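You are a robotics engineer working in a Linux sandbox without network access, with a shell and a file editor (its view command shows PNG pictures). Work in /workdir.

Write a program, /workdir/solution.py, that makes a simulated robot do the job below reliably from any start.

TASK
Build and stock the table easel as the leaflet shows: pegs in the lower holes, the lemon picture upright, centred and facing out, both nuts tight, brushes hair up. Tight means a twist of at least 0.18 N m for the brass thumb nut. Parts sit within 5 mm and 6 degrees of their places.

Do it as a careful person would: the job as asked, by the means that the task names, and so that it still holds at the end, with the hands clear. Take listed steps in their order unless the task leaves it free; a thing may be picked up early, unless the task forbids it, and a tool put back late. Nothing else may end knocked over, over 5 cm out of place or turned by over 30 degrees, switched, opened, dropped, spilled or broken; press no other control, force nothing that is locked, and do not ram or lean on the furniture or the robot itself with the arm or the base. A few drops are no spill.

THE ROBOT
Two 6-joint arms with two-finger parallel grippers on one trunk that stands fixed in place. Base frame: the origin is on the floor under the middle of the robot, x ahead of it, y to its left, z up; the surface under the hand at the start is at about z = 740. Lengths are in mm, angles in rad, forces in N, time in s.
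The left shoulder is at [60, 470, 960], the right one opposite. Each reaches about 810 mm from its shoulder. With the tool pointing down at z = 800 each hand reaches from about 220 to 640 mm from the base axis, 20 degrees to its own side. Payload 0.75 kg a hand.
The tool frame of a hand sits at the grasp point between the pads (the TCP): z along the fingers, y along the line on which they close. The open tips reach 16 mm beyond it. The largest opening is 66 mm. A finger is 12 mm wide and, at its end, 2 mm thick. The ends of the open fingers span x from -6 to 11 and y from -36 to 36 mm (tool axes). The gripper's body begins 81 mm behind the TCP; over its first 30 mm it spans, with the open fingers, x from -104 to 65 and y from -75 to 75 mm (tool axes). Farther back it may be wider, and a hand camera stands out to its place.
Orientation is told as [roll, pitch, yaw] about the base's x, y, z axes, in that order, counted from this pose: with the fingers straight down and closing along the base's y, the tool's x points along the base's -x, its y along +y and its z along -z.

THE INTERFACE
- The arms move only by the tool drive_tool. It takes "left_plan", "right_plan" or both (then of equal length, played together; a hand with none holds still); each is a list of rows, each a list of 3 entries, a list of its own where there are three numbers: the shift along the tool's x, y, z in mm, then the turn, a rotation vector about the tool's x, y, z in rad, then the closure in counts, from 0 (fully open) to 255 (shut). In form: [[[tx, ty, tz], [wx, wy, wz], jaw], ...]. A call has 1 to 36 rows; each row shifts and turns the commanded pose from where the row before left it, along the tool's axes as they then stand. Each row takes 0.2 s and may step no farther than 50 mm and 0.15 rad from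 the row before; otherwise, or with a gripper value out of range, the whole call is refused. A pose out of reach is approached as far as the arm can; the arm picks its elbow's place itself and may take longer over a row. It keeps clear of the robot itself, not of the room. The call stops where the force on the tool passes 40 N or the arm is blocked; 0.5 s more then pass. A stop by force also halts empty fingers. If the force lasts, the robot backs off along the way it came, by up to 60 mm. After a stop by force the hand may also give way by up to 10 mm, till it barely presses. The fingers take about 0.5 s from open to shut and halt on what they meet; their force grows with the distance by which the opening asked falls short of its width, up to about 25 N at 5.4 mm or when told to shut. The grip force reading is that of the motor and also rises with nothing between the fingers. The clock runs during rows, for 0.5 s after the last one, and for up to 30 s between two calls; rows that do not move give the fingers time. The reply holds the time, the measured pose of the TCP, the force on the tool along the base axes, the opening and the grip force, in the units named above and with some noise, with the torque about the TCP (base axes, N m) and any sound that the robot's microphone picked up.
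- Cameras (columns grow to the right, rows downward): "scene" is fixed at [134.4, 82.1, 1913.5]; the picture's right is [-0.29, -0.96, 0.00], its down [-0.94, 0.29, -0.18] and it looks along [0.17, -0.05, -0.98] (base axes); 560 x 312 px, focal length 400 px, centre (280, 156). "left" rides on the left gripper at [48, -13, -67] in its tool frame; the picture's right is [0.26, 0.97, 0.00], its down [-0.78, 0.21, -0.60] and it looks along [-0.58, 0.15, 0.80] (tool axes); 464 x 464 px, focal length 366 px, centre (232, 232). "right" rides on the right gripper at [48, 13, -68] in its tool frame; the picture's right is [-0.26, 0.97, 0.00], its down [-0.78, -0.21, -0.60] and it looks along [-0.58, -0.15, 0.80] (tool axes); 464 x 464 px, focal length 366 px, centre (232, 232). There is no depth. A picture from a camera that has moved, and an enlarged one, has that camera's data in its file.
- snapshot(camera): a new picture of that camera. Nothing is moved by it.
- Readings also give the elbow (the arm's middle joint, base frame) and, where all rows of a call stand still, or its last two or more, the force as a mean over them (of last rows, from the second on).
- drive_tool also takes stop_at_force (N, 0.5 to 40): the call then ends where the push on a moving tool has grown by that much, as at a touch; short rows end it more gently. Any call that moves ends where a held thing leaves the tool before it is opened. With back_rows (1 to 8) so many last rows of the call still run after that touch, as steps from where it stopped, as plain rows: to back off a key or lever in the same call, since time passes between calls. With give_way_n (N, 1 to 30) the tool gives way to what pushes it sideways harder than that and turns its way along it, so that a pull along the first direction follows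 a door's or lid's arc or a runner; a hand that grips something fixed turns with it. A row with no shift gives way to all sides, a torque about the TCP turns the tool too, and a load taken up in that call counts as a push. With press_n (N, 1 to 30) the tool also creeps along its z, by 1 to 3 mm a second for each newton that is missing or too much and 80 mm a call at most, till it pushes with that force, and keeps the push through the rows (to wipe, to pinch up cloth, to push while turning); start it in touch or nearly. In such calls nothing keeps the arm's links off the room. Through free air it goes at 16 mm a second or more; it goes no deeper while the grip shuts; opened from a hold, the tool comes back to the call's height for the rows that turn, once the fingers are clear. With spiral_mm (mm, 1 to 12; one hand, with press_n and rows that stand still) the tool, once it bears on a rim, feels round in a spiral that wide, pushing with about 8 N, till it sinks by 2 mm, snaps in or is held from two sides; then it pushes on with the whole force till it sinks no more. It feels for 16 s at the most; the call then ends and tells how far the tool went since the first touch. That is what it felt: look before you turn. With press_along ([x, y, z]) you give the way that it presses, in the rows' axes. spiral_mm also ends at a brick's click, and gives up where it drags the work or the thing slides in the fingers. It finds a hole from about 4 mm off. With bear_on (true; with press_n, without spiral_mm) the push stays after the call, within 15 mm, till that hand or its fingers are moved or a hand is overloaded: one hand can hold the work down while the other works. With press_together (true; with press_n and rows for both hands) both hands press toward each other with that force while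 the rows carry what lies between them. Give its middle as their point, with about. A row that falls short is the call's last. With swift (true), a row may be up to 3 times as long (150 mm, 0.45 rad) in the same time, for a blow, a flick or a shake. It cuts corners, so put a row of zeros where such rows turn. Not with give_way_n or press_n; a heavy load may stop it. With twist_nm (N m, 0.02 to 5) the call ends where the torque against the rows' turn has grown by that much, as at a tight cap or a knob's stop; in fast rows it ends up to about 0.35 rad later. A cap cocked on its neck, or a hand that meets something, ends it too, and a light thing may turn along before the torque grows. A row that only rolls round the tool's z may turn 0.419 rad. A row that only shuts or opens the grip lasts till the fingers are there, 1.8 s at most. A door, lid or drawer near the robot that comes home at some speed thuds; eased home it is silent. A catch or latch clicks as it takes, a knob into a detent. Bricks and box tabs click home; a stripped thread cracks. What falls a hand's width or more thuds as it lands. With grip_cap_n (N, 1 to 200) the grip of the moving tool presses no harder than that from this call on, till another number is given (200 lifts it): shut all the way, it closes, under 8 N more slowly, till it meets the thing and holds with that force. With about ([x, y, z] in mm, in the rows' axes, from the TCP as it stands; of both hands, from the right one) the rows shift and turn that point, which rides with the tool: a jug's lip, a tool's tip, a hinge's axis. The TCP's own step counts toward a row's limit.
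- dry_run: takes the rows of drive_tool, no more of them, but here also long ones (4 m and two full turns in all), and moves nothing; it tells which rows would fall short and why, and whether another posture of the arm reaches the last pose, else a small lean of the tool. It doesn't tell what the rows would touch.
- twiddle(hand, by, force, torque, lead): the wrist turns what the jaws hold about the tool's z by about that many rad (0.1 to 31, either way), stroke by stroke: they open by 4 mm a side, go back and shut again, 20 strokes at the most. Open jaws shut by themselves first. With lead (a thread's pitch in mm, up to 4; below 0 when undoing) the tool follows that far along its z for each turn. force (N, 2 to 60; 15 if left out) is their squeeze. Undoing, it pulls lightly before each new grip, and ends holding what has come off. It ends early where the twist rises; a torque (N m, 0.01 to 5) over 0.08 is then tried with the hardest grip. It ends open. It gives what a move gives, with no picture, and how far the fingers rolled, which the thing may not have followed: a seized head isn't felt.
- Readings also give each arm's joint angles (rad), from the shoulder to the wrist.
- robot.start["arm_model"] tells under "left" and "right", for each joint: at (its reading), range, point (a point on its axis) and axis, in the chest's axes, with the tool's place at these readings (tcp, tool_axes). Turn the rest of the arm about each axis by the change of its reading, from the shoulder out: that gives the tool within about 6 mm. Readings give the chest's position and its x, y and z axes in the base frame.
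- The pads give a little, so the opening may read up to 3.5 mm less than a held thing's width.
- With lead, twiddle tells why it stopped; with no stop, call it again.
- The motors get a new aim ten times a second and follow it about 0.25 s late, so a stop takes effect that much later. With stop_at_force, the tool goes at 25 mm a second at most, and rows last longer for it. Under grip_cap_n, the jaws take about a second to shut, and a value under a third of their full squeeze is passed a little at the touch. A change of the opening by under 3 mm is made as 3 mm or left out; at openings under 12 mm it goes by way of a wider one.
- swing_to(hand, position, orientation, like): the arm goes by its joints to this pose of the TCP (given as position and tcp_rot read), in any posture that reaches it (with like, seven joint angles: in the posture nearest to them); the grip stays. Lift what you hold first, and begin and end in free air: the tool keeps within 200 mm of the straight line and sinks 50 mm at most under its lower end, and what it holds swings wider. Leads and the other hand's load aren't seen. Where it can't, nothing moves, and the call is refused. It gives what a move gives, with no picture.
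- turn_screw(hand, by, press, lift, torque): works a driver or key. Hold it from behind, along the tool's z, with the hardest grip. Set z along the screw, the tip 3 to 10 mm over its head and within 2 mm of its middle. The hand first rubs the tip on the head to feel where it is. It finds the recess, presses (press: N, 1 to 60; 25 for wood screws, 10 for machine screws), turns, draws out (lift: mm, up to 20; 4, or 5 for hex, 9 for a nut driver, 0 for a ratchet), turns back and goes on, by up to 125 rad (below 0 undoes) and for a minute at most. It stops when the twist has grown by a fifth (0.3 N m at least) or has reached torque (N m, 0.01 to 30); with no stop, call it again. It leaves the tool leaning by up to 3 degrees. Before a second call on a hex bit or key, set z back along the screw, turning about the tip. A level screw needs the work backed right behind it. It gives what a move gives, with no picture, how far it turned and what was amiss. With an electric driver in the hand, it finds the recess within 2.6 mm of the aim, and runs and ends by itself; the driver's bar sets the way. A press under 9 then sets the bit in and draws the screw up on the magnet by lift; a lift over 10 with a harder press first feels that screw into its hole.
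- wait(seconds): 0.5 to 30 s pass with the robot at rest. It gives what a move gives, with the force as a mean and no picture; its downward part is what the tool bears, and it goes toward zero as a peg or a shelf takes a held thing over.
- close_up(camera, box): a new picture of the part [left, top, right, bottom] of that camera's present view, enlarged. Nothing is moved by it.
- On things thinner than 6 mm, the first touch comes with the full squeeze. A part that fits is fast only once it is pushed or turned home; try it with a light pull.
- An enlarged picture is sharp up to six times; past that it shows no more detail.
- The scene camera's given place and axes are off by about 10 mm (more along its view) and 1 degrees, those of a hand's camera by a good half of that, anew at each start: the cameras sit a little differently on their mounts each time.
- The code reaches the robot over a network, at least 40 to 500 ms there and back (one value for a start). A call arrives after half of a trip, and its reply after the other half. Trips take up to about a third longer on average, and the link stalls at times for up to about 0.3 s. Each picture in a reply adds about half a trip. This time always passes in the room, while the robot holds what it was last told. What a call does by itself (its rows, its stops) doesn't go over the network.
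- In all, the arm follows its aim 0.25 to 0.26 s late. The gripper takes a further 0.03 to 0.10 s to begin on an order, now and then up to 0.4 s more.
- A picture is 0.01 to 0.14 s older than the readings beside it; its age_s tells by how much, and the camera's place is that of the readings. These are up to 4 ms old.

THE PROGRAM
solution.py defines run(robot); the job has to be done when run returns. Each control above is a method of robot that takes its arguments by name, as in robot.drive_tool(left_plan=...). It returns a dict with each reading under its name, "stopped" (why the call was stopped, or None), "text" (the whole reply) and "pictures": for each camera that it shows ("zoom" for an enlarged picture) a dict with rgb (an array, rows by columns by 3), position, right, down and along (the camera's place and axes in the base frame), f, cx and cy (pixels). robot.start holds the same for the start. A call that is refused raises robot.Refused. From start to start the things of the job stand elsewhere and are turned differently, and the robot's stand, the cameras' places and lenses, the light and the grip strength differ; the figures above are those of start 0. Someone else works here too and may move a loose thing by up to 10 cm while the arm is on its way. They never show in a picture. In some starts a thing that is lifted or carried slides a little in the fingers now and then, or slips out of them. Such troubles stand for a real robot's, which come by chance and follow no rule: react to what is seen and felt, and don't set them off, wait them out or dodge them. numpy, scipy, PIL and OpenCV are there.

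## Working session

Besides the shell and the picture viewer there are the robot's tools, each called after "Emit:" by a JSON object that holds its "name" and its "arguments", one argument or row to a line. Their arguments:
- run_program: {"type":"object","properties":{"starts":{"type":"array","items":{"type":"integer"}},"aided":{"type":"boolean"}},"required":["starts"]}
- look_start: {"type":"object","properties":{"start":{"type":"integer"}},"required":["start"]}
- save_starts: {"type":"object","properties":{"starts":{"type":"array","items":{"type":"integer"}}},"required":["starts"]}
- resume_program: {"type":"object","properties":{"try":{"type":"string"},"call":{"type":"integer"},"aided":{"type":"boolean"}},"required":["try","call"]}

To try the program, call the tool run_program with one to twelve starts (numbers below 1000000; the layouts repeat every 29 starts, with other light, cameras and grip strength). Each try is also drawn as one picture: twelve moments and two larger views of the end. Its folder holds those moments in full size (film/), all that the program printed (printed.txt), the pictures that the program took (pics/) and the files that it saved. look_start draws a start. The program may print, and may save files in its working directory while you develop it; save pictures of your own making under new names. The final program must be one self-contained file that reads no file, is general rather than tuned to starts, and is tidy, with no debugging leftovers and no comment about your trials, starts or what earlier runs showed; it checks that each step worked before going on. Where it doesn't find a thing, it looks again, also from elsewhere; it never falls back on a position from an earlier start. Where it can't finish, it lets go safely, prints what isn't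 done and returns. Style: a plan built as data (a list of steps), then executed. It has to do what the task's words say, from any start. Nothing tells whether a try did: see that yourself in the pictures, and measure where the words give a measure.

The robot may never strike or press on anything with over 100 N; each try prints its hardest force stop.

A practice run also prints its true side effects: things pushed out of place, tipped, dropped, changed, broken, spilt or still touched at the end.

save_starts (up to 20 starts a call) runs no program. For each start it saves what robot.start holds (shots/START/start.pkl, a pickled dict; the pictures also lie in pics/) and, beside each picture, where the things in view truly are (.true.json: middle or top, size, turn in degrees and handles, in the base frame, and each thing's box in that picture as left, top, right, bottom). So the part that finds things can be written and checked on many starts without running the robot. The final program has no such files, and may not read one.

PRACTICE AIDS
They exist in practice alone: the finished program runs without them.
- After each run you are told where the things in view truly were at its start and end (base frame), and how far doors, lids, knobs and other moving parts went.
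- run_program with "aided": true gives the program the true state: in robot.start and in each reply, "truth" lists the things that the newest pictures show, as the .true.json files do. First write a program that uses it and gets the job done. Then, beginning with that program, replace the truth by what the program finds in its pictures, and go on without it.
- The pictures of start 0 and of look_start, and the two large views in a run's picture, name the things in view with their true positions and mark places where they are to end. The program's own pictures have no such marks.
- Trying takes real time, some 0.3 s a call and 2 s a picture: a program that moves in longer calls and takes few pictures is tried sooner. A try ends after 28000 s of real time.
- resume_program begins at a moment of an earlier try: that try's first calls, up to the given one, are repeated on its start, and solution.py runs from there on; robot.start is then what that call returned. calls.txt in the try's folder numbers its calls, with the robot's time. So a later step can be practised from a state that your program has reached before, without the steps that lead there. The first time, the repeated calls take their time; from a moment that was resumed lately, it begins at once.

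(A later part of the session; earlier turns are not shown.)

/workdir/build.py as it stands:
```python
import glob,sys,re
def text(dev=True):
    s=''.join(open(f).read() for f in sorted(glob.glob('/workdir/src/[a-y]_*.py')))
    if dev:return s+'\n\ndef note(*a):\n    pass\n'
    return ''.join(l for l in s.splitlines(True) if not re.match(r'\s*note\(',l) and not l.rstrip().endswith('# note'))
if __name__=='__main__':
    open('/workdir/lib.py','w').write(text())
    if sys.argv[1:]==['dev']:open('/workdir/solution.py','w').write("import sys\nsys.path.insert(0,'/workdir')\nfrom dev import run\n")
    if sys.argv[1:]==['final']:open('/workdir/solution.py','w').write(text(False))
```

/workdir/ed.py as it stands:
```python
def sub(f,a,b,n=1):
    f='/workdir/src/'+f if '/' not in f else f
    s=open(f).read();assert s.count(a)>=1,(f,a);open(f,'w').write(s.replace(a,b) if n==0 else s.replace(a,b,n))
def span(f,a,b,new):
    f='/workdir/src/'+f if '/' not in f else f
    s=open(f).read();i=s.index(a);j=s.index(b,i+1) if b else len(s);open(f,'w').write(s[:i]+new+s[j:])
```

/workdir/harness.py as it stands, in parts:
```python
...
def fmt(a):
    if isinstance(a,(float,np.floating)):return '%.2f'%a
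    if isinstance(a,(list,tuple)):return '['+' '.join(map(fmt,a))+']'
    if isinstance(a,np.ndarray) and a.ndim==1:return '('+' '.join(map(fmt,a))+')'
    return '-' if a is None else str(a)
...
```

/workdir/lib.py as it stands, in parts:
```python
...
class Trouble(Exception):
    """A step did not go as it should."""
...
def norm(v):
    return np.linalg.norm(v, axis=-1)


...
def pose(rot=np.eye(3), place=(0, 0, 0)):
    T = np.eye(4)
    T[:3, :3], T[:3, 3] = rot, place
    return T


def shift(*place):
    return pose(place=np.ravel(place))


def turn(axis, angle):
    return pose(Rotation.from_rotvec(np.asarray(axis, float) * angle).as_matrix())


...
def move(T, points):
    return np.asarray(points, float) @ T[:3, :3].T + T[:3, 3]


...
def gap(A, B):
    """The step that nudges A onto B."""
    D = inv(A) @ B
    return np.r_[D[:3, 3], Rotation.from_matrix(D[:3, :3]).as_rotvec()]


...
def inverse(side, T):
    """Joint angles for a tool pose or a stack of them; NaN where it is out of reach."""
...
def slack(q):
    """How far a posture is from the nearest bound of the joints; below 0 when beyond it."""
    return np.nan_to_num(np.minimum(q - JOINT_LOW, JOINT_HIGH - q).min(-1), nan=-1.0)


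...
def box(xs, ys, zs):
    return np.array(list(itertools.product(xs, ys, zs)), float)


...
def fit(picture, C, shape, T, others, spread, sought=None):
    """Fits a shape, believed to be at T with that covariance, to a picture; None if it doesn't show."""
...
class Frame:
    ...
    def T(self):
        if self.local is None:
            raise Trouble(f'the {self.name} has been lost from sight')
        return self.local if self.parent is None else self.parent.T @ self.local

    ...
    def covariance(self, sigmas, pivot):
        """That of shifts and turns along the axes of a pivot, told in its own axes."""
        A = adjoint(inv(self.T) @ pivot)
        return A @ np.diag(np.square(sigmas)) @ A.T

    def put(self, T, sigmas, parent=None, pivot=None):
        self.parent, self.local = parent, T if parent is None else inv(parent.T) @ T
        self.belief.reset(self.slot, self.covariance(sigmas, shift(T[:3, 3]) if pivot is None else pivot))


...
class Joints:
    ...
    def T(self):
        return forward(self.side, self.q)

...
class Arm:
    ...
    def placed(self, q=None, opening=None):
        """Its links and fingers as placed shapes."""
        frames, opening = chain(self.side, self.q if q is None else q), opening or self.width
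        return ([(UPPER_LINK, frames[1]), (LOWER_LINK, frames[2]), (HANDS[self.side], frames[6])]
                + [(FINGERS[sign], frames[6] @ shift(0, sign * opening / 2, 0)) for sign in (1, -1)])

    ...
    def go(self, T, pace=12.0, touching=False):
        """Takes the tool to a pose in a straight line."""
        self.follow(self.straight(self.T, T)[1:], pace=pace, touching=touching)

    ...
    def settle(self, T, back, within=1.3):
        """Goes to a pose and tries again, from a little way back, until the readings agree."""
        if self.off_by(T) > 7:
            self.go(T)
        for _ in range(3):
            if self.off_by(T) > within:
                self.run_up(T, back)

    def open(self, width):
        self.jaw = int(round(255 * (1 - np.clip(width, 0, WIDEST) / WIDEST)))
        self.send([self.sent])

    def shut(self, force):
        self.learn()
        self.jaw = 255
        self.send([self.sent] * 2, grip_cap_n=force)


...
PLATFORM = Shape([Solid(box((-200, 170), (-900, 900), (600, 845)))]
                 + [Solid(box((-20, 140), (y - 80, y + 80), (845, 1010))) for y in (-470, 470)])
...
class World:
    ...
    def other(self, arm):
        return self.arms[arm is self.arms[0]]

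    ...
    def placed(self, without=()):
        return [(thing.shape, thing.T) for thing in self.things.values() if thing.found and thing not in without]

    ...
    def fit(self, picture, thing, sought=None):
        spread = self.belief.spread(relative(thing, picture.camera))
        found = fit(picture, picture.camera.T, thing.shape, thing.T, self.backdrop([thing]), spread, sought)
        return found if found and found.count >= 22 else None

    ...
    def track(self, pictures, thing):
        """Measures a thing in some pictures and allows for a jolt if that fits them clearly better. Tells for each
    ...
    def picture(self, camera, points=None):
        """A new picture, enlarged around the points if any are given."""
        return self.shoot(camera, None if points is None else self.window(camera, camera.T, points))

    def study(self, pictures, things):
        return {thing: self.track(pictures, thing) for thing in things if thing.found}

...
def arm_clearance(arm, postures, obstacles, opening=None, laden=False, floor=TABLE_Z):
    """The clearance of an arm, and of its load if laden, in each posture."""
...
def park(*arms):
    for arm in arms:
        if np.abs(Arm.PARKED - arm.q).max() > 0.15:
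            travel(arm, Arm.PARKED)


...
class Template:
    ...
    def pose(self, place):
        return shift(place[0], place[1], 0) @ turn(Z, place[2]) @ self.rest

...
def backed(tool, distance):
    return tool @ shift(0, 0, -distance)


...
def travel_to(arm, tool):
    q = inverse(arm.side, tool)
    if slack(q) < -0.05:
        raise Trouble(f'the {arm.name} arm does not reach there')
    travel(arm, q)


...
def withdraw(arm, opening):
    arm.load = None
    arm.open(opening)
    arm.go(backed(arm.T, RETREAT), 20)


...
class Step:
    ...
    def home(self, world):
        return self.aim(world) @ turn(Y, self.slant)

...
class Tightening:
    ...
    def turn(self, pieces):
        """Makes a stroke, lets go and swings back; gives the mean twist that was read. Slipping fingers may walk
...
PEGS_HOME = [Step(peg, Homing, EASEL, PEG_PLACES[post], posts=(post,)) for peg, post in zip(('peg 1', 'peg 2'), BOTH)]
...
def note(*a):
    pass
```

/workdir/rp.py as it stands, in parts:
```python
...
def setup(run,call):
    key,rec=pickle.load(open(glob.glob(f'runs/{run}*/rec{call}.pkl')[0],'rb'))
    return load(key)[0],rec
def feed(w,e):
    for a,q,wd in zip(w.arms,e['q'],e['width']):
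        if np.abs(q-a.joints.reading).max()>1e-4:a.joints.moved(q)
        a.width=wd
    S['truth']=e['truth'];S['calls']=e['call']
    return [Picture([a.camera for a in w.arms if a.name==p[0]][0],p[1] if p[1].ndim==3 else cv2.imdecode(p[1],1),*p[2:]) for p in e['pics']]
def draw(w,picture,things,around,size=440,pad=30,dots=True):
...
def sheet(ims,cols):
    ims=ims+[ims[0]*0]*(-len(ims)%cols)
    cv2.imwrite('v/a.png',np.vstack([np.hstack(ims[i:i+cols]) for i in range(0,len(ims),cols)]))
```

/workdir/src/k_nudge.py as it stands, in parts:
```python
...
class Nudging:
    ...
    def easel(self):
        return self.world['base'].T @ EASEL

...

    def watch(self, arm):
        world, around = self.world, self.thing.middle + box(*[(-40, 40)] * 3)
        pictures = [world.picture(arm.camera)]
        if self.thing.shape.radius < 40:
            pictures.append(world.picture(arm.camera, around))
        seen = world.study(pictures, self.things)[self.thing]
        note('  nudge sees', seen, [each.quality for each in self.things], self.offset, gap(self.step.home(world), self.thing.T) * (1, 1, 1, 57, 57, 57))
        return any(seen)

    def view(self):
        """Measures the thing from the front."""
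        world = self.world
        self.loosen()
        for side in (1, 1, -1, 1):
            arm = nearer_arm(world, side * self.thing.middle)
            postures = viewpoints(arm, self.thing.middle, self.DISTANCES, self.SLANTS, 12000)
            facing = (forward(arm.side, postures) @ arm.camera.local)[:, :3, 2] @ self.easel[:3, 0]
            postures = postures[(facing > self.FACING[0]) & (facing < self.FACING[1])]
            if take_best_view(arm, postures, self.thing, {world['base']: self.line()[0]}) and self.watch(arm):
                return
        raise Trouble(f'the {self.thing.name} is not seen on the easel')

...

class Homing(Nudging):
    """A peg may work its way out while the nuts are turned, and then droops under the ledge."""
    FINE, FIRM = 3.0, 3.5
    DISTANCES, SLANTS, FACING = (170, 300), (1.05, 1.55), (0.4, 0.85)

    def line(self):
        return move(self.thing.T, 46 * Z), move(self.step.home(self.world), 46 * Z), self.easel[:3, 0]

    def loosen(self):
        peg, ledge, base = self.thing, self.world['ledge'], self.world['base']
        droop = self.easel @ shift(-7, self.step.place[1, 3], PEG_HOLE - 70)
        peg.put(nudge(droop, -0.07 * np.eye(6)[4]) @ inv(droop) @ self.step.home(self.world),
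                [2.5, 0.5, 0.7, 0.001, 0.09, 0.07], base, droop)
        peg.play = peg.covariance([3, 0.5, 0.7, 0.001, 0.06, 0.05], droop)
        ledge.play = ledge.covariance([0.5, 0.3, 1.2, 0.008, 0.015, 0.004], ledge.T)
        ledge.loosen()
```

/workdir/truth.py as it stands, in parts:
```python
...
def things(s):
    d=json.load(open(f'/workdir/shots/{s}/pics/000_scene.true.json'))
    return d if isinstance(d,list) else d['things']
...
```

```bash
cd /workdir; rm -rf src_bak6; cp -r src src_bak6; cat ed.py; cat > e1.py <<'E'
from ed import *
s=open('src/k_nudge.py').read()
s=s[:s.index('class Homing(Nudging):')]+'''class Homing(Nudging):
    """A peg may work its way out while the nuts are turned, and then droops under the ledge and would jam if it
    were pushed. So it is gripped by its end, lifted into line with its hole and slid home."""
    FINE, FIRM, OPENING = 2.6, 2.0, 36
    DISTANCES, SLANTS, FACING = (170, 300), (1.05, 1.55), (0.4, 0.85)

    def line(self):
        return move(self.thing.T, 46 * Z), move(self.step.home(self.world), 46 * Z), self.easel[:3, 0]

    def suppose(self, out):
        """Takes the peg to be about that far out."""
        pivot = self.step.home(self.world) @ shift(0, 0, 9 + out / 2)
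        self.thing.put(pivot @ turn(Y, -0.05 - 0.016 * out) @ shift(0, 0, out / 2 - 9),
                       [0.5, 0.4, 1.5, 0.03 + 0.006 * out, 0.035, 0.001], self.world['base'], pivot)
        self.thing.play = self.thing.covariance([0.3, 0.3, 1, 0.02, 0.02, 0.001], pivot)

    def loosen(self):
        ledge = self.world['ledge']
        ledge.play = ledge.covariance([0.5, 0.3, 1.2, 0.008, 0.015, 0.004], ledge.T)
        ledge.loosen()
        self.suppose(3)

    def measure(self, pictures, anew):
        world, peg = self.world, self.thing
        world.study(pictures, self.things[:-1])
        if not anew and any(world.track(pictures, peg)) and peg.quality > 0.7:
            return True
        qualities = {}
        for out in range(0, 16, 3):
            self.suppose(out)
            found = world.fit(pictures[-1], peg)
            qualities[out] = found.quality if found else 0
        self.suppose(max(qualities, key=qualities.get))
        note('    outs', list(qualities.values()))
        return any(world.track(pictures, peg)) and peg.quality > 0.6

    def grips(self):
        """Grips under the ledge, the deepest first: each as a spot on the peg and a tool pose beside that spot."""
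        grips = []
        for pitch, (roll, corner, taper) in itertools.product(np.arange(-0.1, 0.5, 0.05), ((0, -1.5, 0.38), (np.pi, 9, 0.28))):
            depth = min(4.5 / np.tan(pitch + taper) - 1, 10)
            tool = shift(depth / 2, 0, 1.5) @ turn(Y, np.pi / 2 + pitch) @ turn(Z, roll) @ shift(-corner, 0, -16)
            grips.append(((46 - depth / 2) * Z, tool))
        return sorted(grips, key=lambda grip: grip[0][2])

    def tool(self, grip, T):
        return pose(self.easel[:3, :3], move(T, grip[0])) @ grip[1]

    def approach(self):
        """Brings an open hand before the peg; gives the arm and its grip."""
        world, choices = self.world, []
        obstacles = world.placed([self.thing, world['ledge']]) + [(PLATFORM, np.eye(4))]
        for arm, grip in itertools.product(world.arms, self.grips()):
            tools = [self.tool(grip, T) for T in (self.thing.T, self.step.home(world))]
            postures = inverse(arm.side, np.array([backed(tools[0], 40), *tools]))
            room = slack(postures).min()
            if room > 0.02 and arm_clearance(arm, postures, obstacles, self.OPENING).min() > 3:
                choices.append((grip[0][2] - 8 * min(room, 0.25) + world.random.uniform(0, world.setbacks), arm, grip))
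        if not choices:
            raise Trouble(f'the {self.thing.name} cannot be reached')
        _, arm, grip = min(choices, key=lambda choice: choice[0])
        park(world.other(arm))
        arm.open(self.OPENING)
        travel_to(arm, backed(self.tool(grip, self.thing.T), 40))
        note('  grip', arm.name, grip[0][2], grip[1][:3, 2], grip[1][2, 0])
        return arm, grip

    def slide(self, arm, grip, beyond):
        """Takes the gripped peg home in short moves, which make up for how far the arm gives way sideways."""
        goal, way = self.tool(grip, self.step.home(self.world)), self.easel[:3, 0]
        lead, before = np.zeros(3), np.inf
        for k in range(7):
            error = goal[:3, 3] - arm.T[:3, 3]
            ahead = error @ way
            aside = error - ahead * way
            note('    slide', error @ self.easel[:3, :3], lead, arm.wrench[0], arm.width)
            if ahead < -0.5 or k > 1 and ahead > before - 0.4 and (ahead < 2 or k > 4):
                break
            lead, before = np.clip(lead + 0.6 * aside * (k > 0), -6, 6), ahead
            advance = min(ahead + beyond, 2.5 if norm(aside) > 4 and not k else 5 + k / 2)
            arm.go(shift(lead + (advance - ahead) * way) @ goal, 2.5, touching=True)

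    def push(self, beyond):
        arm, grip = self.approach()
        if self.watch(arm):
            arm.settle(self.tool(grip, self.thing.T), -6 * arm.T[:3, 2])
            try:
                arm.shut(10)
                note('  gripped', arm.width, gap(arm.T, self.tool(grip, self.thing.T)))
                if 9 < arm.width < 17:
                    self.slide(arm, grip, beyond)
            finally:
                withdraw(arm, self.OPENING)
            self.world['base'].loosen(0.3)
        else:
            self.world.setbacks += 1
'''
open('src/k_nudge.py','w').write(s)
span('k_nudge.py','    def watch(self, arm):','    def view(self):','''    def measure(self, pictures, anew):
        return any(self.world.study(pictures, self.things)[self.thing])

    def watch(self, arm, anew=False):
        pictures = [self.world.picture(arm.camera)]
        if self.thing.shape.radius < 40 and norm(arm.camera.T[:3, 3] - self.thing.middle) > 150:
            pictures.append(self.world.picture(arm.camera, self.thing.middle + box(*[(-40, 40)] * 3)))
        seen = self.measure(pictures, anew)
        note('  nudge sees', seen, [each.quality for each in self.things], self.offset, gap(self.step.home(self.world), self.thing.T) * (1, 1, 1, 57, 57, 57))
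        return seen

''')
sub('k_nudge.py','and self.watch(arm):\n                return','and self.watch(arm, True):\n                return')
E
python3 e1.py; python3 build.py; grep -n "def view" -B3 -A14 src/k_nudge.py
cat > t_hom.py <<'E'
import sys,re
from rp import *
ims=[]
for run in sys.argv[1:]:
    log=open(f'runs/042_start{run}/log.txt').read().splitlines()
    for l in log:
        if 'STEP peg' in l and 'Homing' in l:
            c=int(l.split()[0][1:]);name=' '.join(l.split()[3:5])
            if not glob.glob(f'runs/042_start{run}/rec{c}.pkl'):continue
            w,rec=setup(f'042_start{run}',c);print('=====',run,name,c)
            h=Homing(w,[s for s in PEGS_HOME if s.thing==name][0])
            for e in rec[:6]:
                ps=feed(w,e);h.loosen();t0=time.time()
                seen=h.measure(ps,True)
                print('   ',e['call'],seen,fmt([t.quality for t in h.things]),'%.1f'%h.offset,fmt(gap(h.step.home(w),h.thing.T)*(1,1,1,57,57,57)),'%.1fs'%(time.time()-t0))
                im=draw(w,ps[-1],h.things,h.thing,200,pad=25);cv2.putText(im,'%s %d %.1f'%(run,seen,h.offset),(50,16),0,.5,(0,255,255));ims.append(im)
sheet(ims[:48],8)
E
OMP_NUM_THREADS=1 timeout 250 python3 t_hom.py 49 57 51 45 47 55 43 53 | sed 's/^c[0-9]* p0 *//' | paste -s -d' \n' | cut -c1-220 | head -80
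```

```text
def sub(f,a,b,n=1):
    f='/workdir/src/'+f if '/' not in f else f
    s=open(f).read();assert s.count(a)>=1,(f,a);open(f,'w').write(s.replace(a,b) if n==0 else s.replace(a,b,n))
def span(f,a,b,new):
    f='/workdir/src/'+f if '/' not in f else f
    s=open(f).read();i=s.index(a);j=s.index(b,i+1) if b else len(s);open(f,'w').write(s[:i]+new+s[j:])
57-        note('  nudge sees', seen, [each.quality for each in self.things], self.offset, gap(self.step.home(self.world), self.thing.T) * (1, 1, 1, 57, 57, 57))
58-        return seen
59-
60:    def view(self):
61-        """Measures the thing from the front."""
62-        world = self.world
63-        self.loosen()
64-        for side in (1, 1, -1, 1):
65-            arm = nearer_arm(world, side * self.thing.middle)
66-            postures = viewpoints(arm, self.thing.middle, self.DISTANCES, self.SLANTS, 12000)
67-            facing = (forward(arm.side, postures) @ arm.camera.local)[:, :3, 2] @ self.easel[:3, 0]
68-            postures = postures[(facing > self.FACING[0]) & (facing < self.FACING[1])]
69-            if take_best_view(arm, postures, self.thing, {world['base']: self.line()[0]}) and self.watch(arm, True):
70-                return
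71-        raise Trouble(f'the {self.thing.name} is not seen on the easel')
72-
73-    def approach(self):
74-        """Brings the shut fingers of the handier arm before the spot."""
===== 49 peg 1 959 outs [0.15 0.12 0.16 0.62 0.64 0.59]
    963 True [0.63 0.40 0.66 0.68] 11.7 (0.81 -0.07 13.89 -1.93 -18.48 0.21) 1.3s jolt base [0.58 0.53 0.62]
outs [0.16 0.20 0.27 0.15 0.65 0.60]     967 True [0.70 0.60 0.60 0.61] 10.7 (1.00 -0.42 13.29 -3.54 -19.90 0.44) 1.5s
outs [0.06 0.22 0.30 0.28 0.72 0.75]     971 True [0.61 0.73 0.74 0.74] 14.0 (-0.09 0.16 16.05 2.25 -17.44 -0.34) 1.4s
outs [0.02 0.09 0.09 0.87 0.81 0.62]     977 True [0.46 0.74 0.78 0.89] 9.6 (1.10 -0.54 12.66 -2.43 -21.09 0.31) 1.3s
jolt base [0.52 0.64 0.60] outs [0.29 0.29 0.27 0.67 0.65 0.58]
    987 True [0.72 0.89 0.77 0.69] 9.5 (0.31 0.93 11.71 13.50 -11.95 -1.31) 1.4s outs [0.13 0.28 0.75 0.75 0.71 0.31]
    991 True [0.56 0.64 0.69 0.70] 8.8 (1.09 0.93 10.80 10.59 -13.46 -0.94) 1.1s ===== 49 peg 2 1073
outs [0.09 0.16 0.25 0.22 0.62 0.67]     1077 True [0.50 0.87 0.69 0.63] 12.7 (0.54 -0.05 14.71 1.37 -16.71 -0.20) 1.1s
outs [0.14 0.15 0.18 0.30 0.92 0.92]     1081 True [0.54 0.94 0.76 0.92] 12.7 (0.60 -0.07 14.50 1.47 -16.44 -0.19) 1.0s
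outs [0.15 0.15 0.12 0.46 0.29 0.28]     1086 False [0.61 0.44 0.80 0.40] 8.3 (0.87 0.00 9.08 -0.00 -11.06 0.00) 1.5s
outs [0.59 0.58 0.52 0.33 0.29 0.21]     1094 True [0.13 0.28 0.20 0.72] 0.5 (2.36 0.17 1.90 0.42 -14.11 -0.01) 1.5s
===== 57 peg 1 1112 outs [0.48 0.50 0.82 0.82 0.43 0.38]
    1116 True [0.62 0.99 0.64 0.79] 8.5 (1.18 -0.10 9.01 -3.72 -8.46 0.27) 1.2s outs [0.21 0.73 0.74 0.57 0.36 0.26]
    1121 True [0.54 0.40 0.98 0.86] 7.9 (1.54 -1.34 8.56 -3.51 -9.99 0.23) 0.8s outs [0.43 0.44 0.77 0.75 0.40 0.17]
    1132 True [0.66 0.86 0.86 0.69] 7.2 (0.97 -0.62 7.88 -7.74 -6.78 0.58) 1.0s outs [0.40 0.42 0.38 0.24 0.36 0.27]
    1137 False [0.62 0.97 0.41 0.42] 2.9 (0.73 0.00 3.04 -0.00 -5.59 0.00) 1.0s outs [0.17 0.31 0.77 0.76 0.33 0.06]
    1147 True [0.51 1.00 0.65 0.76] 7.1 (0.41 -0.72 7.76 -8.43 -6.62 0.62) 1.1s outs [0.29 0.91 0.76 0.65 0.29 0.32]
    1152 True [0.55 0.40 0.80 0.85] 5.6 (0.81 -1.22 6.25 -6.88 -8.62 0.29) 0.9s ===== 51 peg 1 1031
jolt ledge [0.60 0.71 0.69] outs [0.13 0.14 0.28 0.28 0.81 0.84]
    1035 True [0.62 0.52 0.79 0.82] 14.1 (0.22 0.21 16.18 5.65 -16.87 -0.82) 1.5s outs [0.22 0.29 0.24 0.37 0.95 0.94]
    1039 True [0.73 0.94 0.84 0.92] 12.9 (0.56 -0.12 14.92 2.99 -17.52 -0.36) 1.0s outs [0.19 0.14 0.26 0.30 0.90 0.90]
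    1044 True [0.71 0.98 0.73 0.89] 12.9 (0.36 0.36 14.86 4.97 -17.06 -0.53) 1.0s jolt base [0.50 0.49 0.52]
outs [0.11 0.17 0.19 0.26 0.77 0.75]     1049 True [0.60 0.80 0.75 0.74] 12.0 (0.72 0.27 14.19 3.57 -18.20 -0.39) 1.2s
outs [0.11 0.12 0.13 0.27 0.73 0.73]     1052 True [0.67 0.87 0.59 0.75] 13.6 (-0.05 0.41 15.48 5.90 -16.48 -0.84) 1.2s
outs [0.26 0.29 0.28 0.15 0.73 0.74]     1056 True [0.70 0.92 0.93 0.71] 12.9 (0.60 0.02 14.83 2.69 -17.59 -0.39) 1.2s
===== 51 peg 2 1078 outs [0.92 0.86 0.82 0.19 0.15 0.11]
    1083 True [0.59 0.98 0.88 0.90] -0.0 (0.10 -0.29 0.02 -1.49 -4.12 0.03) 0.7s ===== 45 peg 1 996
outs [0.38 0.30 0.42 0.17 0.12 0.06]     1000 False [0.40 0.27 0.50 0.33] 0.7 (-0.01 -0.29 0.74 1.70 -4.13 -0.03) 1.5s
===== 45 peg 2 1001 outs [0.11 0.12 0.17 0.32 0.36 0.96]
jolt peg 2 [0.52 0.43 0.53]     1005 True [0.36 0.88 0.61 0.61] 11.6 (-1.66 0.22 13.87 4.41 -18.36 -0.63) 1.3s
outs [0.17 0.16 0.24 0.19 0.67 0.66]     1014 True [0.44 0.69 0.86 0.67] 10.8 (-0.07 0.03 13.17 4.47 -18.99 -0.53) 1.1s
outs [0.12 0.10 0.22 0.30 0.89 0.90]     1018 True [0.47 0.87 0.78 0.92] 12.2 (-0.50 0.01 14.20 3.13 -17.56 -0.43) 0.9s
outs [0.29 0.27 0.27 0.33 0.75 0.71]     1022 True [0.70 0.69 0.84 0.78] 11.4 (-0.96 0.67 13.49 2.43 -18.12 -0.14) 1.2s
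outs [0.98 0.96 0.95 0.22 0.21 0.15]     1031 True [0.15 0.44 0.40 1.00] -0.3 (1.82 1.12 0.71 6.13 -11.31 0.06) 1.1s
outs [0.11 0.24 0.21 0.25 0.14 0.17]     1036 False [0.13 0.40 0.61 0.20] 8.4 (0.87 -0.00 9.08 -0.00 -11.06 0.00) 1.1s
===== 47 peg 1 899 jolt base [0.52 0.56 0.55]
outs [0.43 0.15 0.08 0.16 0.11 0.03]     903 False [0.64 0.77 0.67 0.35] 0.0 (0.45 -0.00 0.01 0.00 -2.85 0.00) 1.1s
outs [0.41 0.43 0.07 0.09 0.06 0.06]     906 False [0.57 0.93 0.76 0.38] 2.9 (0.73 -0.00 3.04 0.00 -5.59 0.00) 1.1s
===== 47 peg 2 907 outs [0.31 0.25 0.33 0.28 0.28 0.06]
    912 False [0.72 0.37 0.81 0.35] 5.7 (0.87 0.00 6.06 0.00 -8.32 0.00) 1.4s outs [0.56 0.59 0.31 0.06 0.07 0.05]
    916 True [0.61 0.02 0.90 0.66] -0.2 (1.65 -0.75 -0.01 -2.93 -4.10 0.22) 1.1s ===== 47 peg 1 1175
jolt ledge [0.64 0.64 0.64] outs [0.36 0.08 0.02 0.09 0.08 0.04]
    1179 False [0.62 0.68 0.72 0.25] 0.0 (0.45 -0.00 0.01 0.00 -2.85 0.00) 1.3s outs [0.30 0.06 0.07 0.06 0.06 0.13]
    1182 False [0.63 0.84 0.67 0.27] 0.0 (0.45 -0.00 0.01 0.00 -2.85 0.00) 1.3s outs [0.52 0.26 0.11 0.06 0.11 0.05]
jolt peg 1 [0.75 0.64 0.78]     1189 True [0.65 0.76 0.81 0.86] -0.3 (3.40 0.30 -0.22 0.84 -3.37 -0.06) 1.3s
===== 47 peg 2 1190 outs [0.42 0.44 0.18 0.13 0.02 0.02]
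jolt peg 2 [0.48 0.57 0.54]     1196 True [0.58 0.48 0.75 0.65] -1.4 (1.47 -0.77 -1.19 -3.85 -3.31 0.32) 1.0s
===== 55 peg 1 1044 outs [0.79 0.78 0.26 0.25 0.09 0.07]
    1049 True [0.70 0.93 0.84 0.83] 0.6 (0.83 0.06 0.72 1.34 -3.63 -0.03) 1.2s ===== 55 peg 2 1050
outs [0.60 0.67 0.60 0.24 0.14 0.07]     1053 True [0.54 0.76 0.97 0.74] -0.1 (-0.40 0.17 -0.01 -0.68 -4.32 0.03) 1.0s
===== 43 peg 1 1011 outs [0.97 0.95 0.87 0.17 0.18 0.08]
    1015 True [0.59 0.96 0.69 0.93] 0.4 (1.02 -0.41 0.54 -2.45 -5.43 0.04) 0.9s ===== 43 peg 2 1016
outs [0.82 0.81 0.77 0.15 0.10 0.07]     1021 True [0.57 0.92 0.71 0.83] 0.9 (0.93 0.28 1.07 2.16 -4.28 -0.04) 1.1s
```

View /workdir/v/a.png

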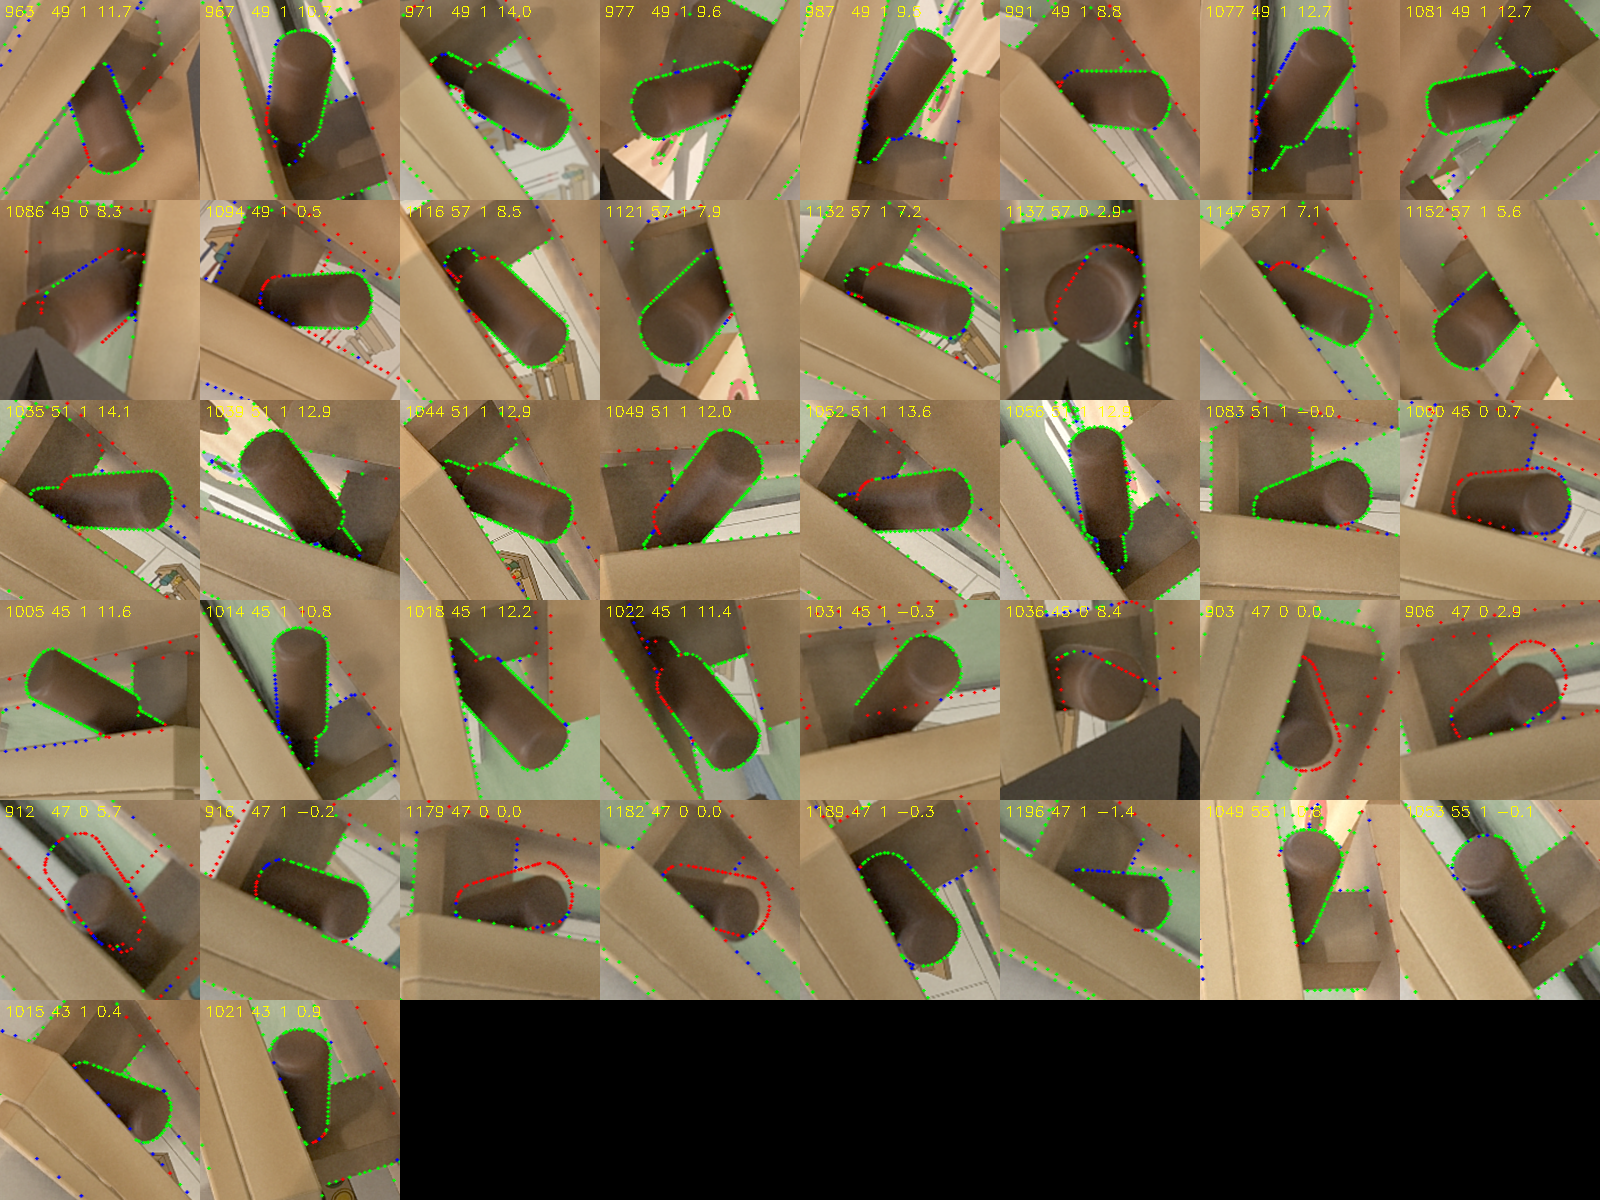

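```bash
cd /workdir; cat src/g_find.py
```

```text
# ---------------------------------------------------------------- finding things

TABLE_HUES = np.array([-0.1, 0.21])
COMPASS = np.array([np.cos(np.arange(16) * np.pi / 8), np.sin(np.arange(16) * np.pi / 8)])
LEAST_IN_SIGHT = {'base': 0.5, 'leaflet': 0.3, 'canvas': 0.6, 'rack': 0.6}
CONVINCING = {'ledge': 0.72, 'upright': 0.77, 'rail': 0.72, 'clamp': 0.72, 'canvas': 0.62}
STANDS = {'canvas': 'holder', 'red brush': 'rack', 'blue brush': 'rack'}


def likeness(picture):
    """How much each pixel looks like each colour, taking the table's green as the measure."""
    rgb = cv2.GaussianBlur(picture.rgb, (0, 0), 0.7)
    tones, glare = tone(rgb), np.clip((rgb.max(-1) - np.float32(215)) / 30, 0, 1)[..., None]
    few, table = tones[::4, ::4].reshape(-1, 3), np.r_[2.8, TABLE_HUES]
    for width in (0.12, 0.08, 0.05):
        green = few[(norm(few[:, 1:] - table[1:]) < width) & (few[:, 0] > 2.3)]
        table = np.median(green, 0) if len(green) > 60 else table
    apart = []
    for mean, spread in zip(TONES, TONE_SPREADS):
        off = (tones - np.float32(table) - mean) / spread
        paled = np.where(off * np.sign(mean) * (-1, 1, 1) < 0, 1 - 0.6 * glare, 1) if mean[0] >= 0 else 1
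        apart.append(np.square(off * paled).sum(-1))
    like = 1 / (1 + np.square(np.stack(apart, -1) / 7))
    like[..., :1] *= 1 - glare
    like[..., 1:] *= 1 - like[..., :1]
    return like


class Sight:
    """A picture sorted into colours, with the depth and paint of the known things that it shows."""

    def __init__(self, world, picture):
        self.world, self.picture, self.like = world, picture, likeness(picture)

    def widen_table(self):
        """Takes the green that shows into the table's known extent."""
        v, u = np.nonzero(cv2.erode(self.like[..., 0], np.ones((9, 9)))[::4, ::4] > 0.5)
        C = self.picture.camera.T
        rays = self.picture.rays(4.0 * np.c_[u, v]) @ C[:3, :3].T
        rays = rays[rays[:, 2] < -0.45]
        if len(rays) > 300:
            low, high = np.percentile(C[:2, 3] + rays[:, :2] * (TABLE_Z - C[2, 3]) / rays[:, 2:], (0.5, 99.5), axis=0)
            self.world.table = np.array([np.minimum(low, self.world.table[0]), np.maximum(high, self.world.table[1])])

    def leave_out(self, thing):
        with_it = [other for other in self.world.things.values() if other is thing or other.parent is thing]
        self.C, self.others = self.picture.camera.T, self.world.backdrop(with_it)
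        grid = np.moveaxis(np.mgrid[:self.picture.size[1] + 1:3, :self.picture.size[0] + 1:3][::-1], 0, -1)
        self.rays = self.picture.rays(grid.reshape(-1, 2)) @ self.C[:3, :3].T
        depth, self.paint = (a.reshape(grid.shape[:2]) for a in cast(self.C[:3, 3], self.rays, self.others)[:2])
        self.depth = np.where(self.paint > 0, depth, 1e6)
        return self

    def colours(self, pixels, distance, paints):
        """At some pixels: the likeness to some paints, to what is known to be there, and whether that hides them."""
        u, v = np.moveaxis(np.clip(np.rint(pixels), 0, self.picture.size - 1).astype(int), -1, 0)
        known, depth = self.paint[(v + 1) // 3, (u + 1) // 3], self.depth[(v + 1) // 3, (u + 1) // 3]
        hidden = ~self.picture.holds(pixels) | (depth < distance - 3) | (known == paints)
        return self.like[v, u, paints], np.maximum(self.like[v, u, 0], self.like[v, u, known]), hidden

    def shows(self, shape, T):
        """The shares of a placed shape that are in sight, and that are in sight and look like the bare table."""
        seen = move(inv(self.C) @ T, shape.middle + 0.9 * (shape.skin(shape.radius / 5) - shape.middle))
        pixels = self.picture.pixels(seen)
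        hidden = self.colours(pixels, norm(seen), -1)[2]
        return (~hidden).mean(), (~hidden * self.colours(pixels, norm(seen), 0)[0]).mean()

    def seeds(self, colour, height):
        """Where things of a colour, with their middles at that height, may be."""
        like = np.zeros(self.paint.shape)
        some = cv2.dilate(self.like[..., PAINTS[colour]], np.ones((5, 5)))[::3, ::3]
        like[:some.shape[0], :some.shape[1]] = some
        rays = self.rays[((like > 0.3) & (self.paint != PAINTS[colour])).ravel() & (self.rays[:, 2] < -0.15)]
        return (self.C[:3, 3] + rays * (height - self.C[2, 3]) / rays[:, 2:])[:, :2]


class Template:
    """A shape that rests on the table, or some way above it. A place of it is an x, a y and a heading."""

    def __init__(self, shape, up, lift=0.0):
        T = swing(up, Z) @ shift(-shape.middle)
        self.shape, self.rest = shape, shift(0, 0, TABLE_Z + lift - shape.bottom(T)) @ T
        self.middle, self.round = move(self.rest, shape.middle), not shape.symmetry and abs(up[2]) > 0.9
        self.lift = lift
        solids = [solid for solid in shape.solids if solid.colour != 'table']
        skins = [solid.middle + 0.85 * (solid.skin(shape.radius / 12) - solid.middle) for solid in solids]
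        paints = np.repeat([PAINTS[solid.colour] for solid in solids], [len(skin) for skin in skins])
        paints[::2][paints[::2] == PAINTS['white']] = PAINTS['print']
        some = np.random.default_rng(0).permutation(len(paints))[:60]
        self.inside, self.paints = move(self.rest, np.vstack(skins)[some]), paints[some]
        directions = np.vstack([DRAWS[:40, :3], box(*[(-1, 1)] * 3)])
        self.corners = move(self.rest, shape.points[np.unique((shape.points @ directions.T).argmax(0))])

    def pose(self, place):
        return shift(place[0], place[1], 0) @ turn(Z, place[2]) @ self.rest

    def scores(self, sight, places):
        """How well, from 0 to 1, its colours show within its silhouette at each place and not around it."""
        views = hinge(2, places[:, 2])
        views[:, :2, 3] = places[:, :2]
        views = inv(sight.C) @ views
        inside, corners = (points @ views[:, :3, :3].transpose(0, 2, 1) + views[:, None, :3, 3]
                           for points in (self.inside, self.corners))
        like, _, hidden = sight.colours(sight.picture.pixels(inside), norm(inside), self.paints)
        filled = np.where(hidden, 0.3, like).mean(1) * np.clip(3 * (~hidden).mean(1), 0, 1)
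        distance, corners = norm(corners).min(1)[:, None], sight.picture.pixels(corners)
        margin = 1.5 + (2.5 + self.shape.radius / 60) * sight.picture.focal / distance[..., None]
        rim = np.take_along_axis(corners, (corners @ COMPASS).argmax(1)[..., None], 1) + margin * COMPASS.T
        sides = np.roll(rim, -1, 1) - rim
        rim = np.concatenate([rim + share * sides for share in (0.15, 0.5, 0.85)], 1)
        like, usual, hidden = sight.colours(rim, distance, PAINTS[self.shape.colour])
        clear = np.where(hidden, 0.6, np.maximum(usual, 0.6 * (1 - like)))
        worst = clear.reshape(len(places), 3, -1).mean(1).min(1)
        return filled * np.average(clear, 1, np.tile(np.sqrt(norm(sides)), 3)) * (0.4 + 0.6 * np.minimum(worst / 0.6, 1))

    def refine(self, sight, places):
        """The best place near each of some places, and its score."""
        length = np.ptp(self.corners[:, :2], axis=0).max()
        for width in (1, 0.7, 0.5, 0.3, 0.2, 0.1):
            jitter = sight.world.random.normal(0, width, (len(places), 70, 3)) * (3 + length / 16, 3 + length / 16, 0.12)
            jitter[:, 0] = 0
            tried = places[:, None] + jitter * (1, 1, not self.round)
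            scores = self.scores(sight, tried.reshape(-1, 3)).reshape(len(places), -1)
            places = tried[range(len(places)), scores.argmax(1)]
        return places, scores.max(1)

    def guesses(self, sight, seeds):
        """The best few places, well apart, near some seeds; with their scores."""
        if not len(seeds):
            return []
        random, draws = sight.world.random, min(len(seeds) * (6 if self.round else 120), 9000)
        places = np.c_[random.choice(seeds, draws) + random.normal(0, 2, (draws, 2)), random.uniform(-np.pi, np.pi, draws)]
        places, scores = self.refine(sight, places[self.apart(places, self.scores(sight, places), 14)])
        return [(scores[k], self, places[k]) for k in self.apart(places, scores, 4)]

    def apart(self, places, scores, count):
        kept, left = [], scores.copy()
        while len(kept) < count and left.max() >= 0:
            kept.append(left.argmax())
            left[norm(places[:, :2] - places[kept[-1], :2]) < min(np.ptp(self.corners, axis=0).min() + 8, 40)] = -1
        return kept


def templates(thing):
    """The ways that a thing may rest: as things are laid out or, once it has been handled, on any side."""
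    shape = CANVAS_IN_HOLDER if thing.kind == 'canvas' and not thing.handled else thing.shape
    ways = [Template(shape, X if thing.kind == 'upright' else Z, 4 * thing.kind.endswith('brush'))]
    if thing.handled:
        ups = [Z, X, -Z, Y, -X, -Y][:2 if thing.kind == 'rail' else {0: 3, 2: 4, 1: 6}[shape.symmetry]]
        ups = [shape.settled(up) for up in ups if np.ptp(shape.points @ up) < 60]
        lifts = (0, PLATE_Z) if shape.radius < 40 else (0,)
        return ways * (thing.kind == 'canvas' or thing.kind.endswith('brush')) + [
            Template(shape, up, lift) for up in ups for lift in lifts]
    return ways + [Template(shape, X)] * (thing.kind == 'peg')


def vacant(world, thing, places, lift):
    """Whether a thing may stand at each of some places: on the table or the base, and not within another thing."""
    points = np.c_[places[:, :2], np.full(len(places), TABLE_Z + lift + 5)]
    free = ((places[:, :2] > world.table[0] + (10, -15)) & (places[:, :2] < world.table[1] + 15)).all(1)
    if lift == PLATE_Z:
        free &= SHAPES['base'].solids[0].distance(move(inv(world['base'].T), points - 12 * Z)) < 0
    for shape, T in world.placed([thing]):
        if shape is not SHAPES.get(STANDS.get(thing.kind)):
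            free &= np.min([solid.distance(move(inv(T), points)) for solid in shape.solids], 0) > 3
    return free


def narrow_doubt(shape, T):
    """How far off a pose may be that was found by colours alone."""
    A, size = adjoint(shift(shape.middle)), shape.high - shape.low
    up, loose = np.abs(T[2, :3]), 2.5 if shape.colour == 'white' else 1
    return A @ np.diag(np.square(np.r_[3 + (1 - up) * (size / 22 + loose), 0.02 + 0.02 * loose * up])) @ A.T


def examine(sight, thing, template, place):
    """The way round, if there is a clear one, in which a guess fits the picture's edges."""
    ways, places = [], np.array([place, place + (0, 0, np.pi)][:1 if template.round else 2])
    if thing.kind in ('canvas', 'leaflet') and not thing.handled:
        places = places[np.cos(places[:, 2]) > 0]
    for place, score in zip(*template.refine(sight, places)):
        T = template.pose(place)
        if score < 0.2 or sight.shows(thing.shape, T)[0] < LEAST_IN_SIGHT.get(thing.kind, 0.8):
            continue
        found = fit(sight.picture, sight.C, template.shape, T, sight.others, narrow_doubt(thing.shape, T))
        if found and found.count >= 30 and found.quality * score ** 0.5 > 0.38:
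            turned_by = Rotation.from_matrix((found.T @ inv(template.rest))[:3, :3]).as_euler('xyz')[2]
            ways.append((found.quality, score, template, [*move(found.T, template.shape.middle)[:2], turned_by]))
    ways.sort(key=lambda way: -way[0])
    undecided = len(ways) > 1 and thing.kind not in ('rail', 'rack') and ways[0][0] < ways[1][0] + 0.08
    return [way for way in ways[:1] if way[0] > CONVINCING.get(thing.kind, 0.55) and not undecided]


def find(sight, thing):
    """Looks in a picture for a thing on the table, by its colours and then by its edges."""
    world, guesses = sight.world, []
    sight.leave_out(thing)
    for template in templates(thing):
        seeds = sight.seeds(thing.shape.colour, template.middle[2])
        guesses += template.guesses(sight, seeds[vacant(world, thing, seeds, template.lift)])
    verdicts = [verdict for score, template, place in sorted(guesses, key=lambda guess: -guess[0])[:4 + 4 * thing.handled]
                if score > 0.2 and vacant(world, thing, place[None], template.lift)[0]
                for verdict in examine(sight, thing, template, place)]
    if not verdicts:
        return False
    merits = [quality * score ** 0.5 * (1.1 if template.rest[2, :3] @ thing.last_up > 0.9 else 1)
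              for quality, score, template, _ in verdicts]
    *_, template, place = verdicts[np.argmax(merits)]
    T, tilt = template.pose(place), 0.03 if thing.handled or thing.kind in STANDS else 0.003
    if thing.found and template.shape is thing.shape:
        T = min(T @ symmetries(thing.shape, 72), key=lambda alike: norm(gap(alike, thing.T)[3:]))
    thing.put(T, [40, 40, 2 if thing.handled else 0.2, tilt, tilt, 0.003 if template.round else 0.1],
              pivot=shift(*place[:2], TABLE_Z + template.lift))
    thing.play = None
    if template.shape is CANVAS_IN_HOLDER:
        world['holder'].put(T @ shift(0, 0, -HOLDER_FLOOR), flat_doubt(1.5, 0.01), thing)
    found = world.measure(sight.picture, thing, narrow_doubt(thing.shape, T) / 9)
    if not found or found.quality < SEEN:
        thing.lose()
    return thing.found


def scan(arm):
    """Takes a picture, measures what is known, and looks for what has been moved or not yet been found."""
    world, picture = arm.world, arm.world.shoot(arm.camera)
    sight = Sight(world, picture)
    sight.widen_table()
    seen = {thing: seen[0] for thing, seen in world.study([picture], world.things.values()).items()}
    arm.views += bool(seen.get(world['base']))
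    for thing in world.things.values() if arm.views >= 3 else [world['base']]:
        if thing.kind == 'holder' or thing.found and (thing.parent or seen.get(thing, None) is None):
            continue
        if thing.found:
            if seen[thing] and thing.quality > CONVINCING.get(thing.kind, 0):
                continue
            in_sight, bare = sight.leave_out(thing).shows(thing.shape, thing.T)
            note('  missed', thing.name, thing.quality, in_sight, bare) if in_sight > .5 else 0  # note
            if in_sight < 0.5 or bare < 0.12 and (in_sight < 0.8 or not thing.shape.symmetry):
                continue
        if find(sight, thing):
            seen[thing] = True
            note('  found', thing.name, thing.middle)
        elif thing.found and bare > 0.5 * in_sight:
            thing.lose()
    return seen


def viewpoints(arm, point, distances, slants, count=1500):
    """Random postures from which an arm's camera looks at a point, so far off and so far from the vertical."""
    random = arm.world.random
    slant, bearing = random.uniform(*slants, count), random.uniform(-np.pi, np.pi, count)
    C = hinge(2, bearing) @ hinge(1, np.pi - slant) @ hinge(2, random.uniform(-np.pi, np.pi, count))
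    C[:, :3, 3] = point - (C[:, :3, 2] - 0.1 * C[:, :3, 1]) * random.uniform(*distances, (count, 1))
    postures = inverse(arm.side, C @ inv(arm.camera.local))
    return postures[slack(postures) > 0.12]


def reach_any(arm, postures, margin=25.0):
    """Takes an arm to the first of some postures that is clear and can be got to."""
    obstacles, tries = arm.world.obstacles(arm), 0
    for q in postures[:60]:
        if tries < 3 and arm_clearance(arm, q[None], obstacles, laden=True)[0] >= margin:
            try:
                legs = route(arm, q)
            except Trouble:
                tries += 1
                continue
            drive(arm, legs)
            return True
    return False


def scan_from(arm, point, distances=(380, 520), slants=(0, 0.8)):
    postures = viewpoints(arm, np.r_[point[:2], TABLE_Z + 20], distances, slants)
    postures[:4] = postures[np.argsort(np.abs(postures[:4] - arm.q).max(1))]
    return scan(arm) if reach_any(arm, postures) else {}


def nearer_arm(world, point):
    arm = world.arms[int(point[1] < 0)]
    park(world.other(arm))
    return arm


def sweep(world, wanted, around):
    """Looks at the table from many places, outward from a point, until the wanted things are found."""
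    for spacing in (190, 150, 120):
        spots = np.array([(x, y) for x in np.arange(330, 780, spacing) for y in np.arange(-700, 800, spacing)], float)
        spots = np.vstack([around[:2], spots + world.random.uniform(-25, 25, spots.shape)])
        for spot in spots[np.argsort(norm(spots - around[:2]))]:
            if all(thing.found for thing in wanted):
                return
            if not world['base'].found or ((spot > world.table[0] + 30) & (spot < world.table[1] - 30)).all():
                scan_from(nearer_arm(world, spot), spot)
        for thing in wanted:
            thing.handled |= not thing.found and thing.kind not in ('base', 'leaflet', 'holder', 'rack')
    missing = [thing.name for thing in wanted if not thing.found]
    if missing:
        raise Trouble('not found: ' + ', '.join(missing))


def find_again(world, thing):
    """Looks for a lost thing, and then makes sure from close by how it lies."""
    for _ in range(3):
        if not thing.found:
            sweep(world, [thing], thing.last_seen)
            for _ in range(2):
                if thing.found:
                    scan_from(nearer_arm(world, thing.middle), thing.middle, (240, 360), (0.3, 0.9))


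def survey(world):
    """Finds the base, learns each arm's errors from views of it, and finds everything else."""
    base = world['base']
    for arm in world.arms:
        arm.anchor()
    sweep(world, [base], np.array([500.0, 60.0]))
    for arm in world.arms:
        park(world.other(arm))
        for _ in range(14):
            if arm.views < 6:
                scan_from(arm, base.middle + (0, 20 * arm.side * arm.views, 0), (330, 480), (0, 1))
        if arm.views < 4:
            raise Trouble(f'the {arm.name} camera does not see the base')
    for arm in world.arms[::-1]:
        for spot in ((-80, 380), (120, 380), (-120, 150)):
            if not all(thing.found for thing in world.things.values()):
                park(world.other(arm))
                scan_from(arm, base.T[:2, 3] + np.multiply(spot, (1, arm.side)))
    sweep(world, list(world.things.values()), base.middle)
    world.surveyed, base.play = True, base.covariance(flat_doubt(6, 0.03), base.T)
```

```bash
cd /workdir; for s in 35 39 43 44 45 47 49 51 53 54 55 57; do echo "== $s"; grep -h "TROUBLE\|GAVE" runs/042_start$s/log.txt | awk '{$2="";$3="";print}' | cut -c1-70 | paste -s -d';' ; done
```

```text
== 35

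== 39
c232   the right arm cannot go straight there;c304   the right arm did not get where it was sent;c593   no way was found for the left arm;c600   the clamp is not where it was;c605   the clamp is not where it was
== 43
c144   the upright 2 is not where it was
== 44
c650   the nut 1 is not where it was;c655   the nut 1 is not where it was
== 45
c238   the peg 1 is not where it was;c240   the peg 1 is not where it was;c1008   the peg 2 cannot be pushed
== 47
c440   the clamp is not where it was;c442   the clamp is not where it was
== 49
c1038   the peg 1 does not go to its place
== 51
c517   the clamp does not sit in its place;c811   the nut 2 is not where it was;c1049   the peg 1 is not seen on the easel;c1065   the peg 1 is not seen on the easel
== 53
c523   the canvas is not where it was;c525   the canvas is not where it was;c538   the canvas is not where it was;c540   the canvas is not where it was;c595   the clamp is not where it was;c597   the clamp is not where it was;c747   the right arm was stopped in row 7 (right hand): the held thing
== 54
c344   the canvas is not where it was;c352   the canvas is not where it was;c359   the canvas is not where it was;c363   the canvas is not where it was;c378   there is no way to grasp the canvas;c384   there is no way to grasp the canvas;c392   there is no way to grasp the canvas;c434   there is no way to grasp the canvas;c444   there is no way to grasp the canvas;c444   UP canvas: given up
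== 55

== 57
c252   the right arm cannot go straight there;c1160   the peg 1 does not go to its place
```

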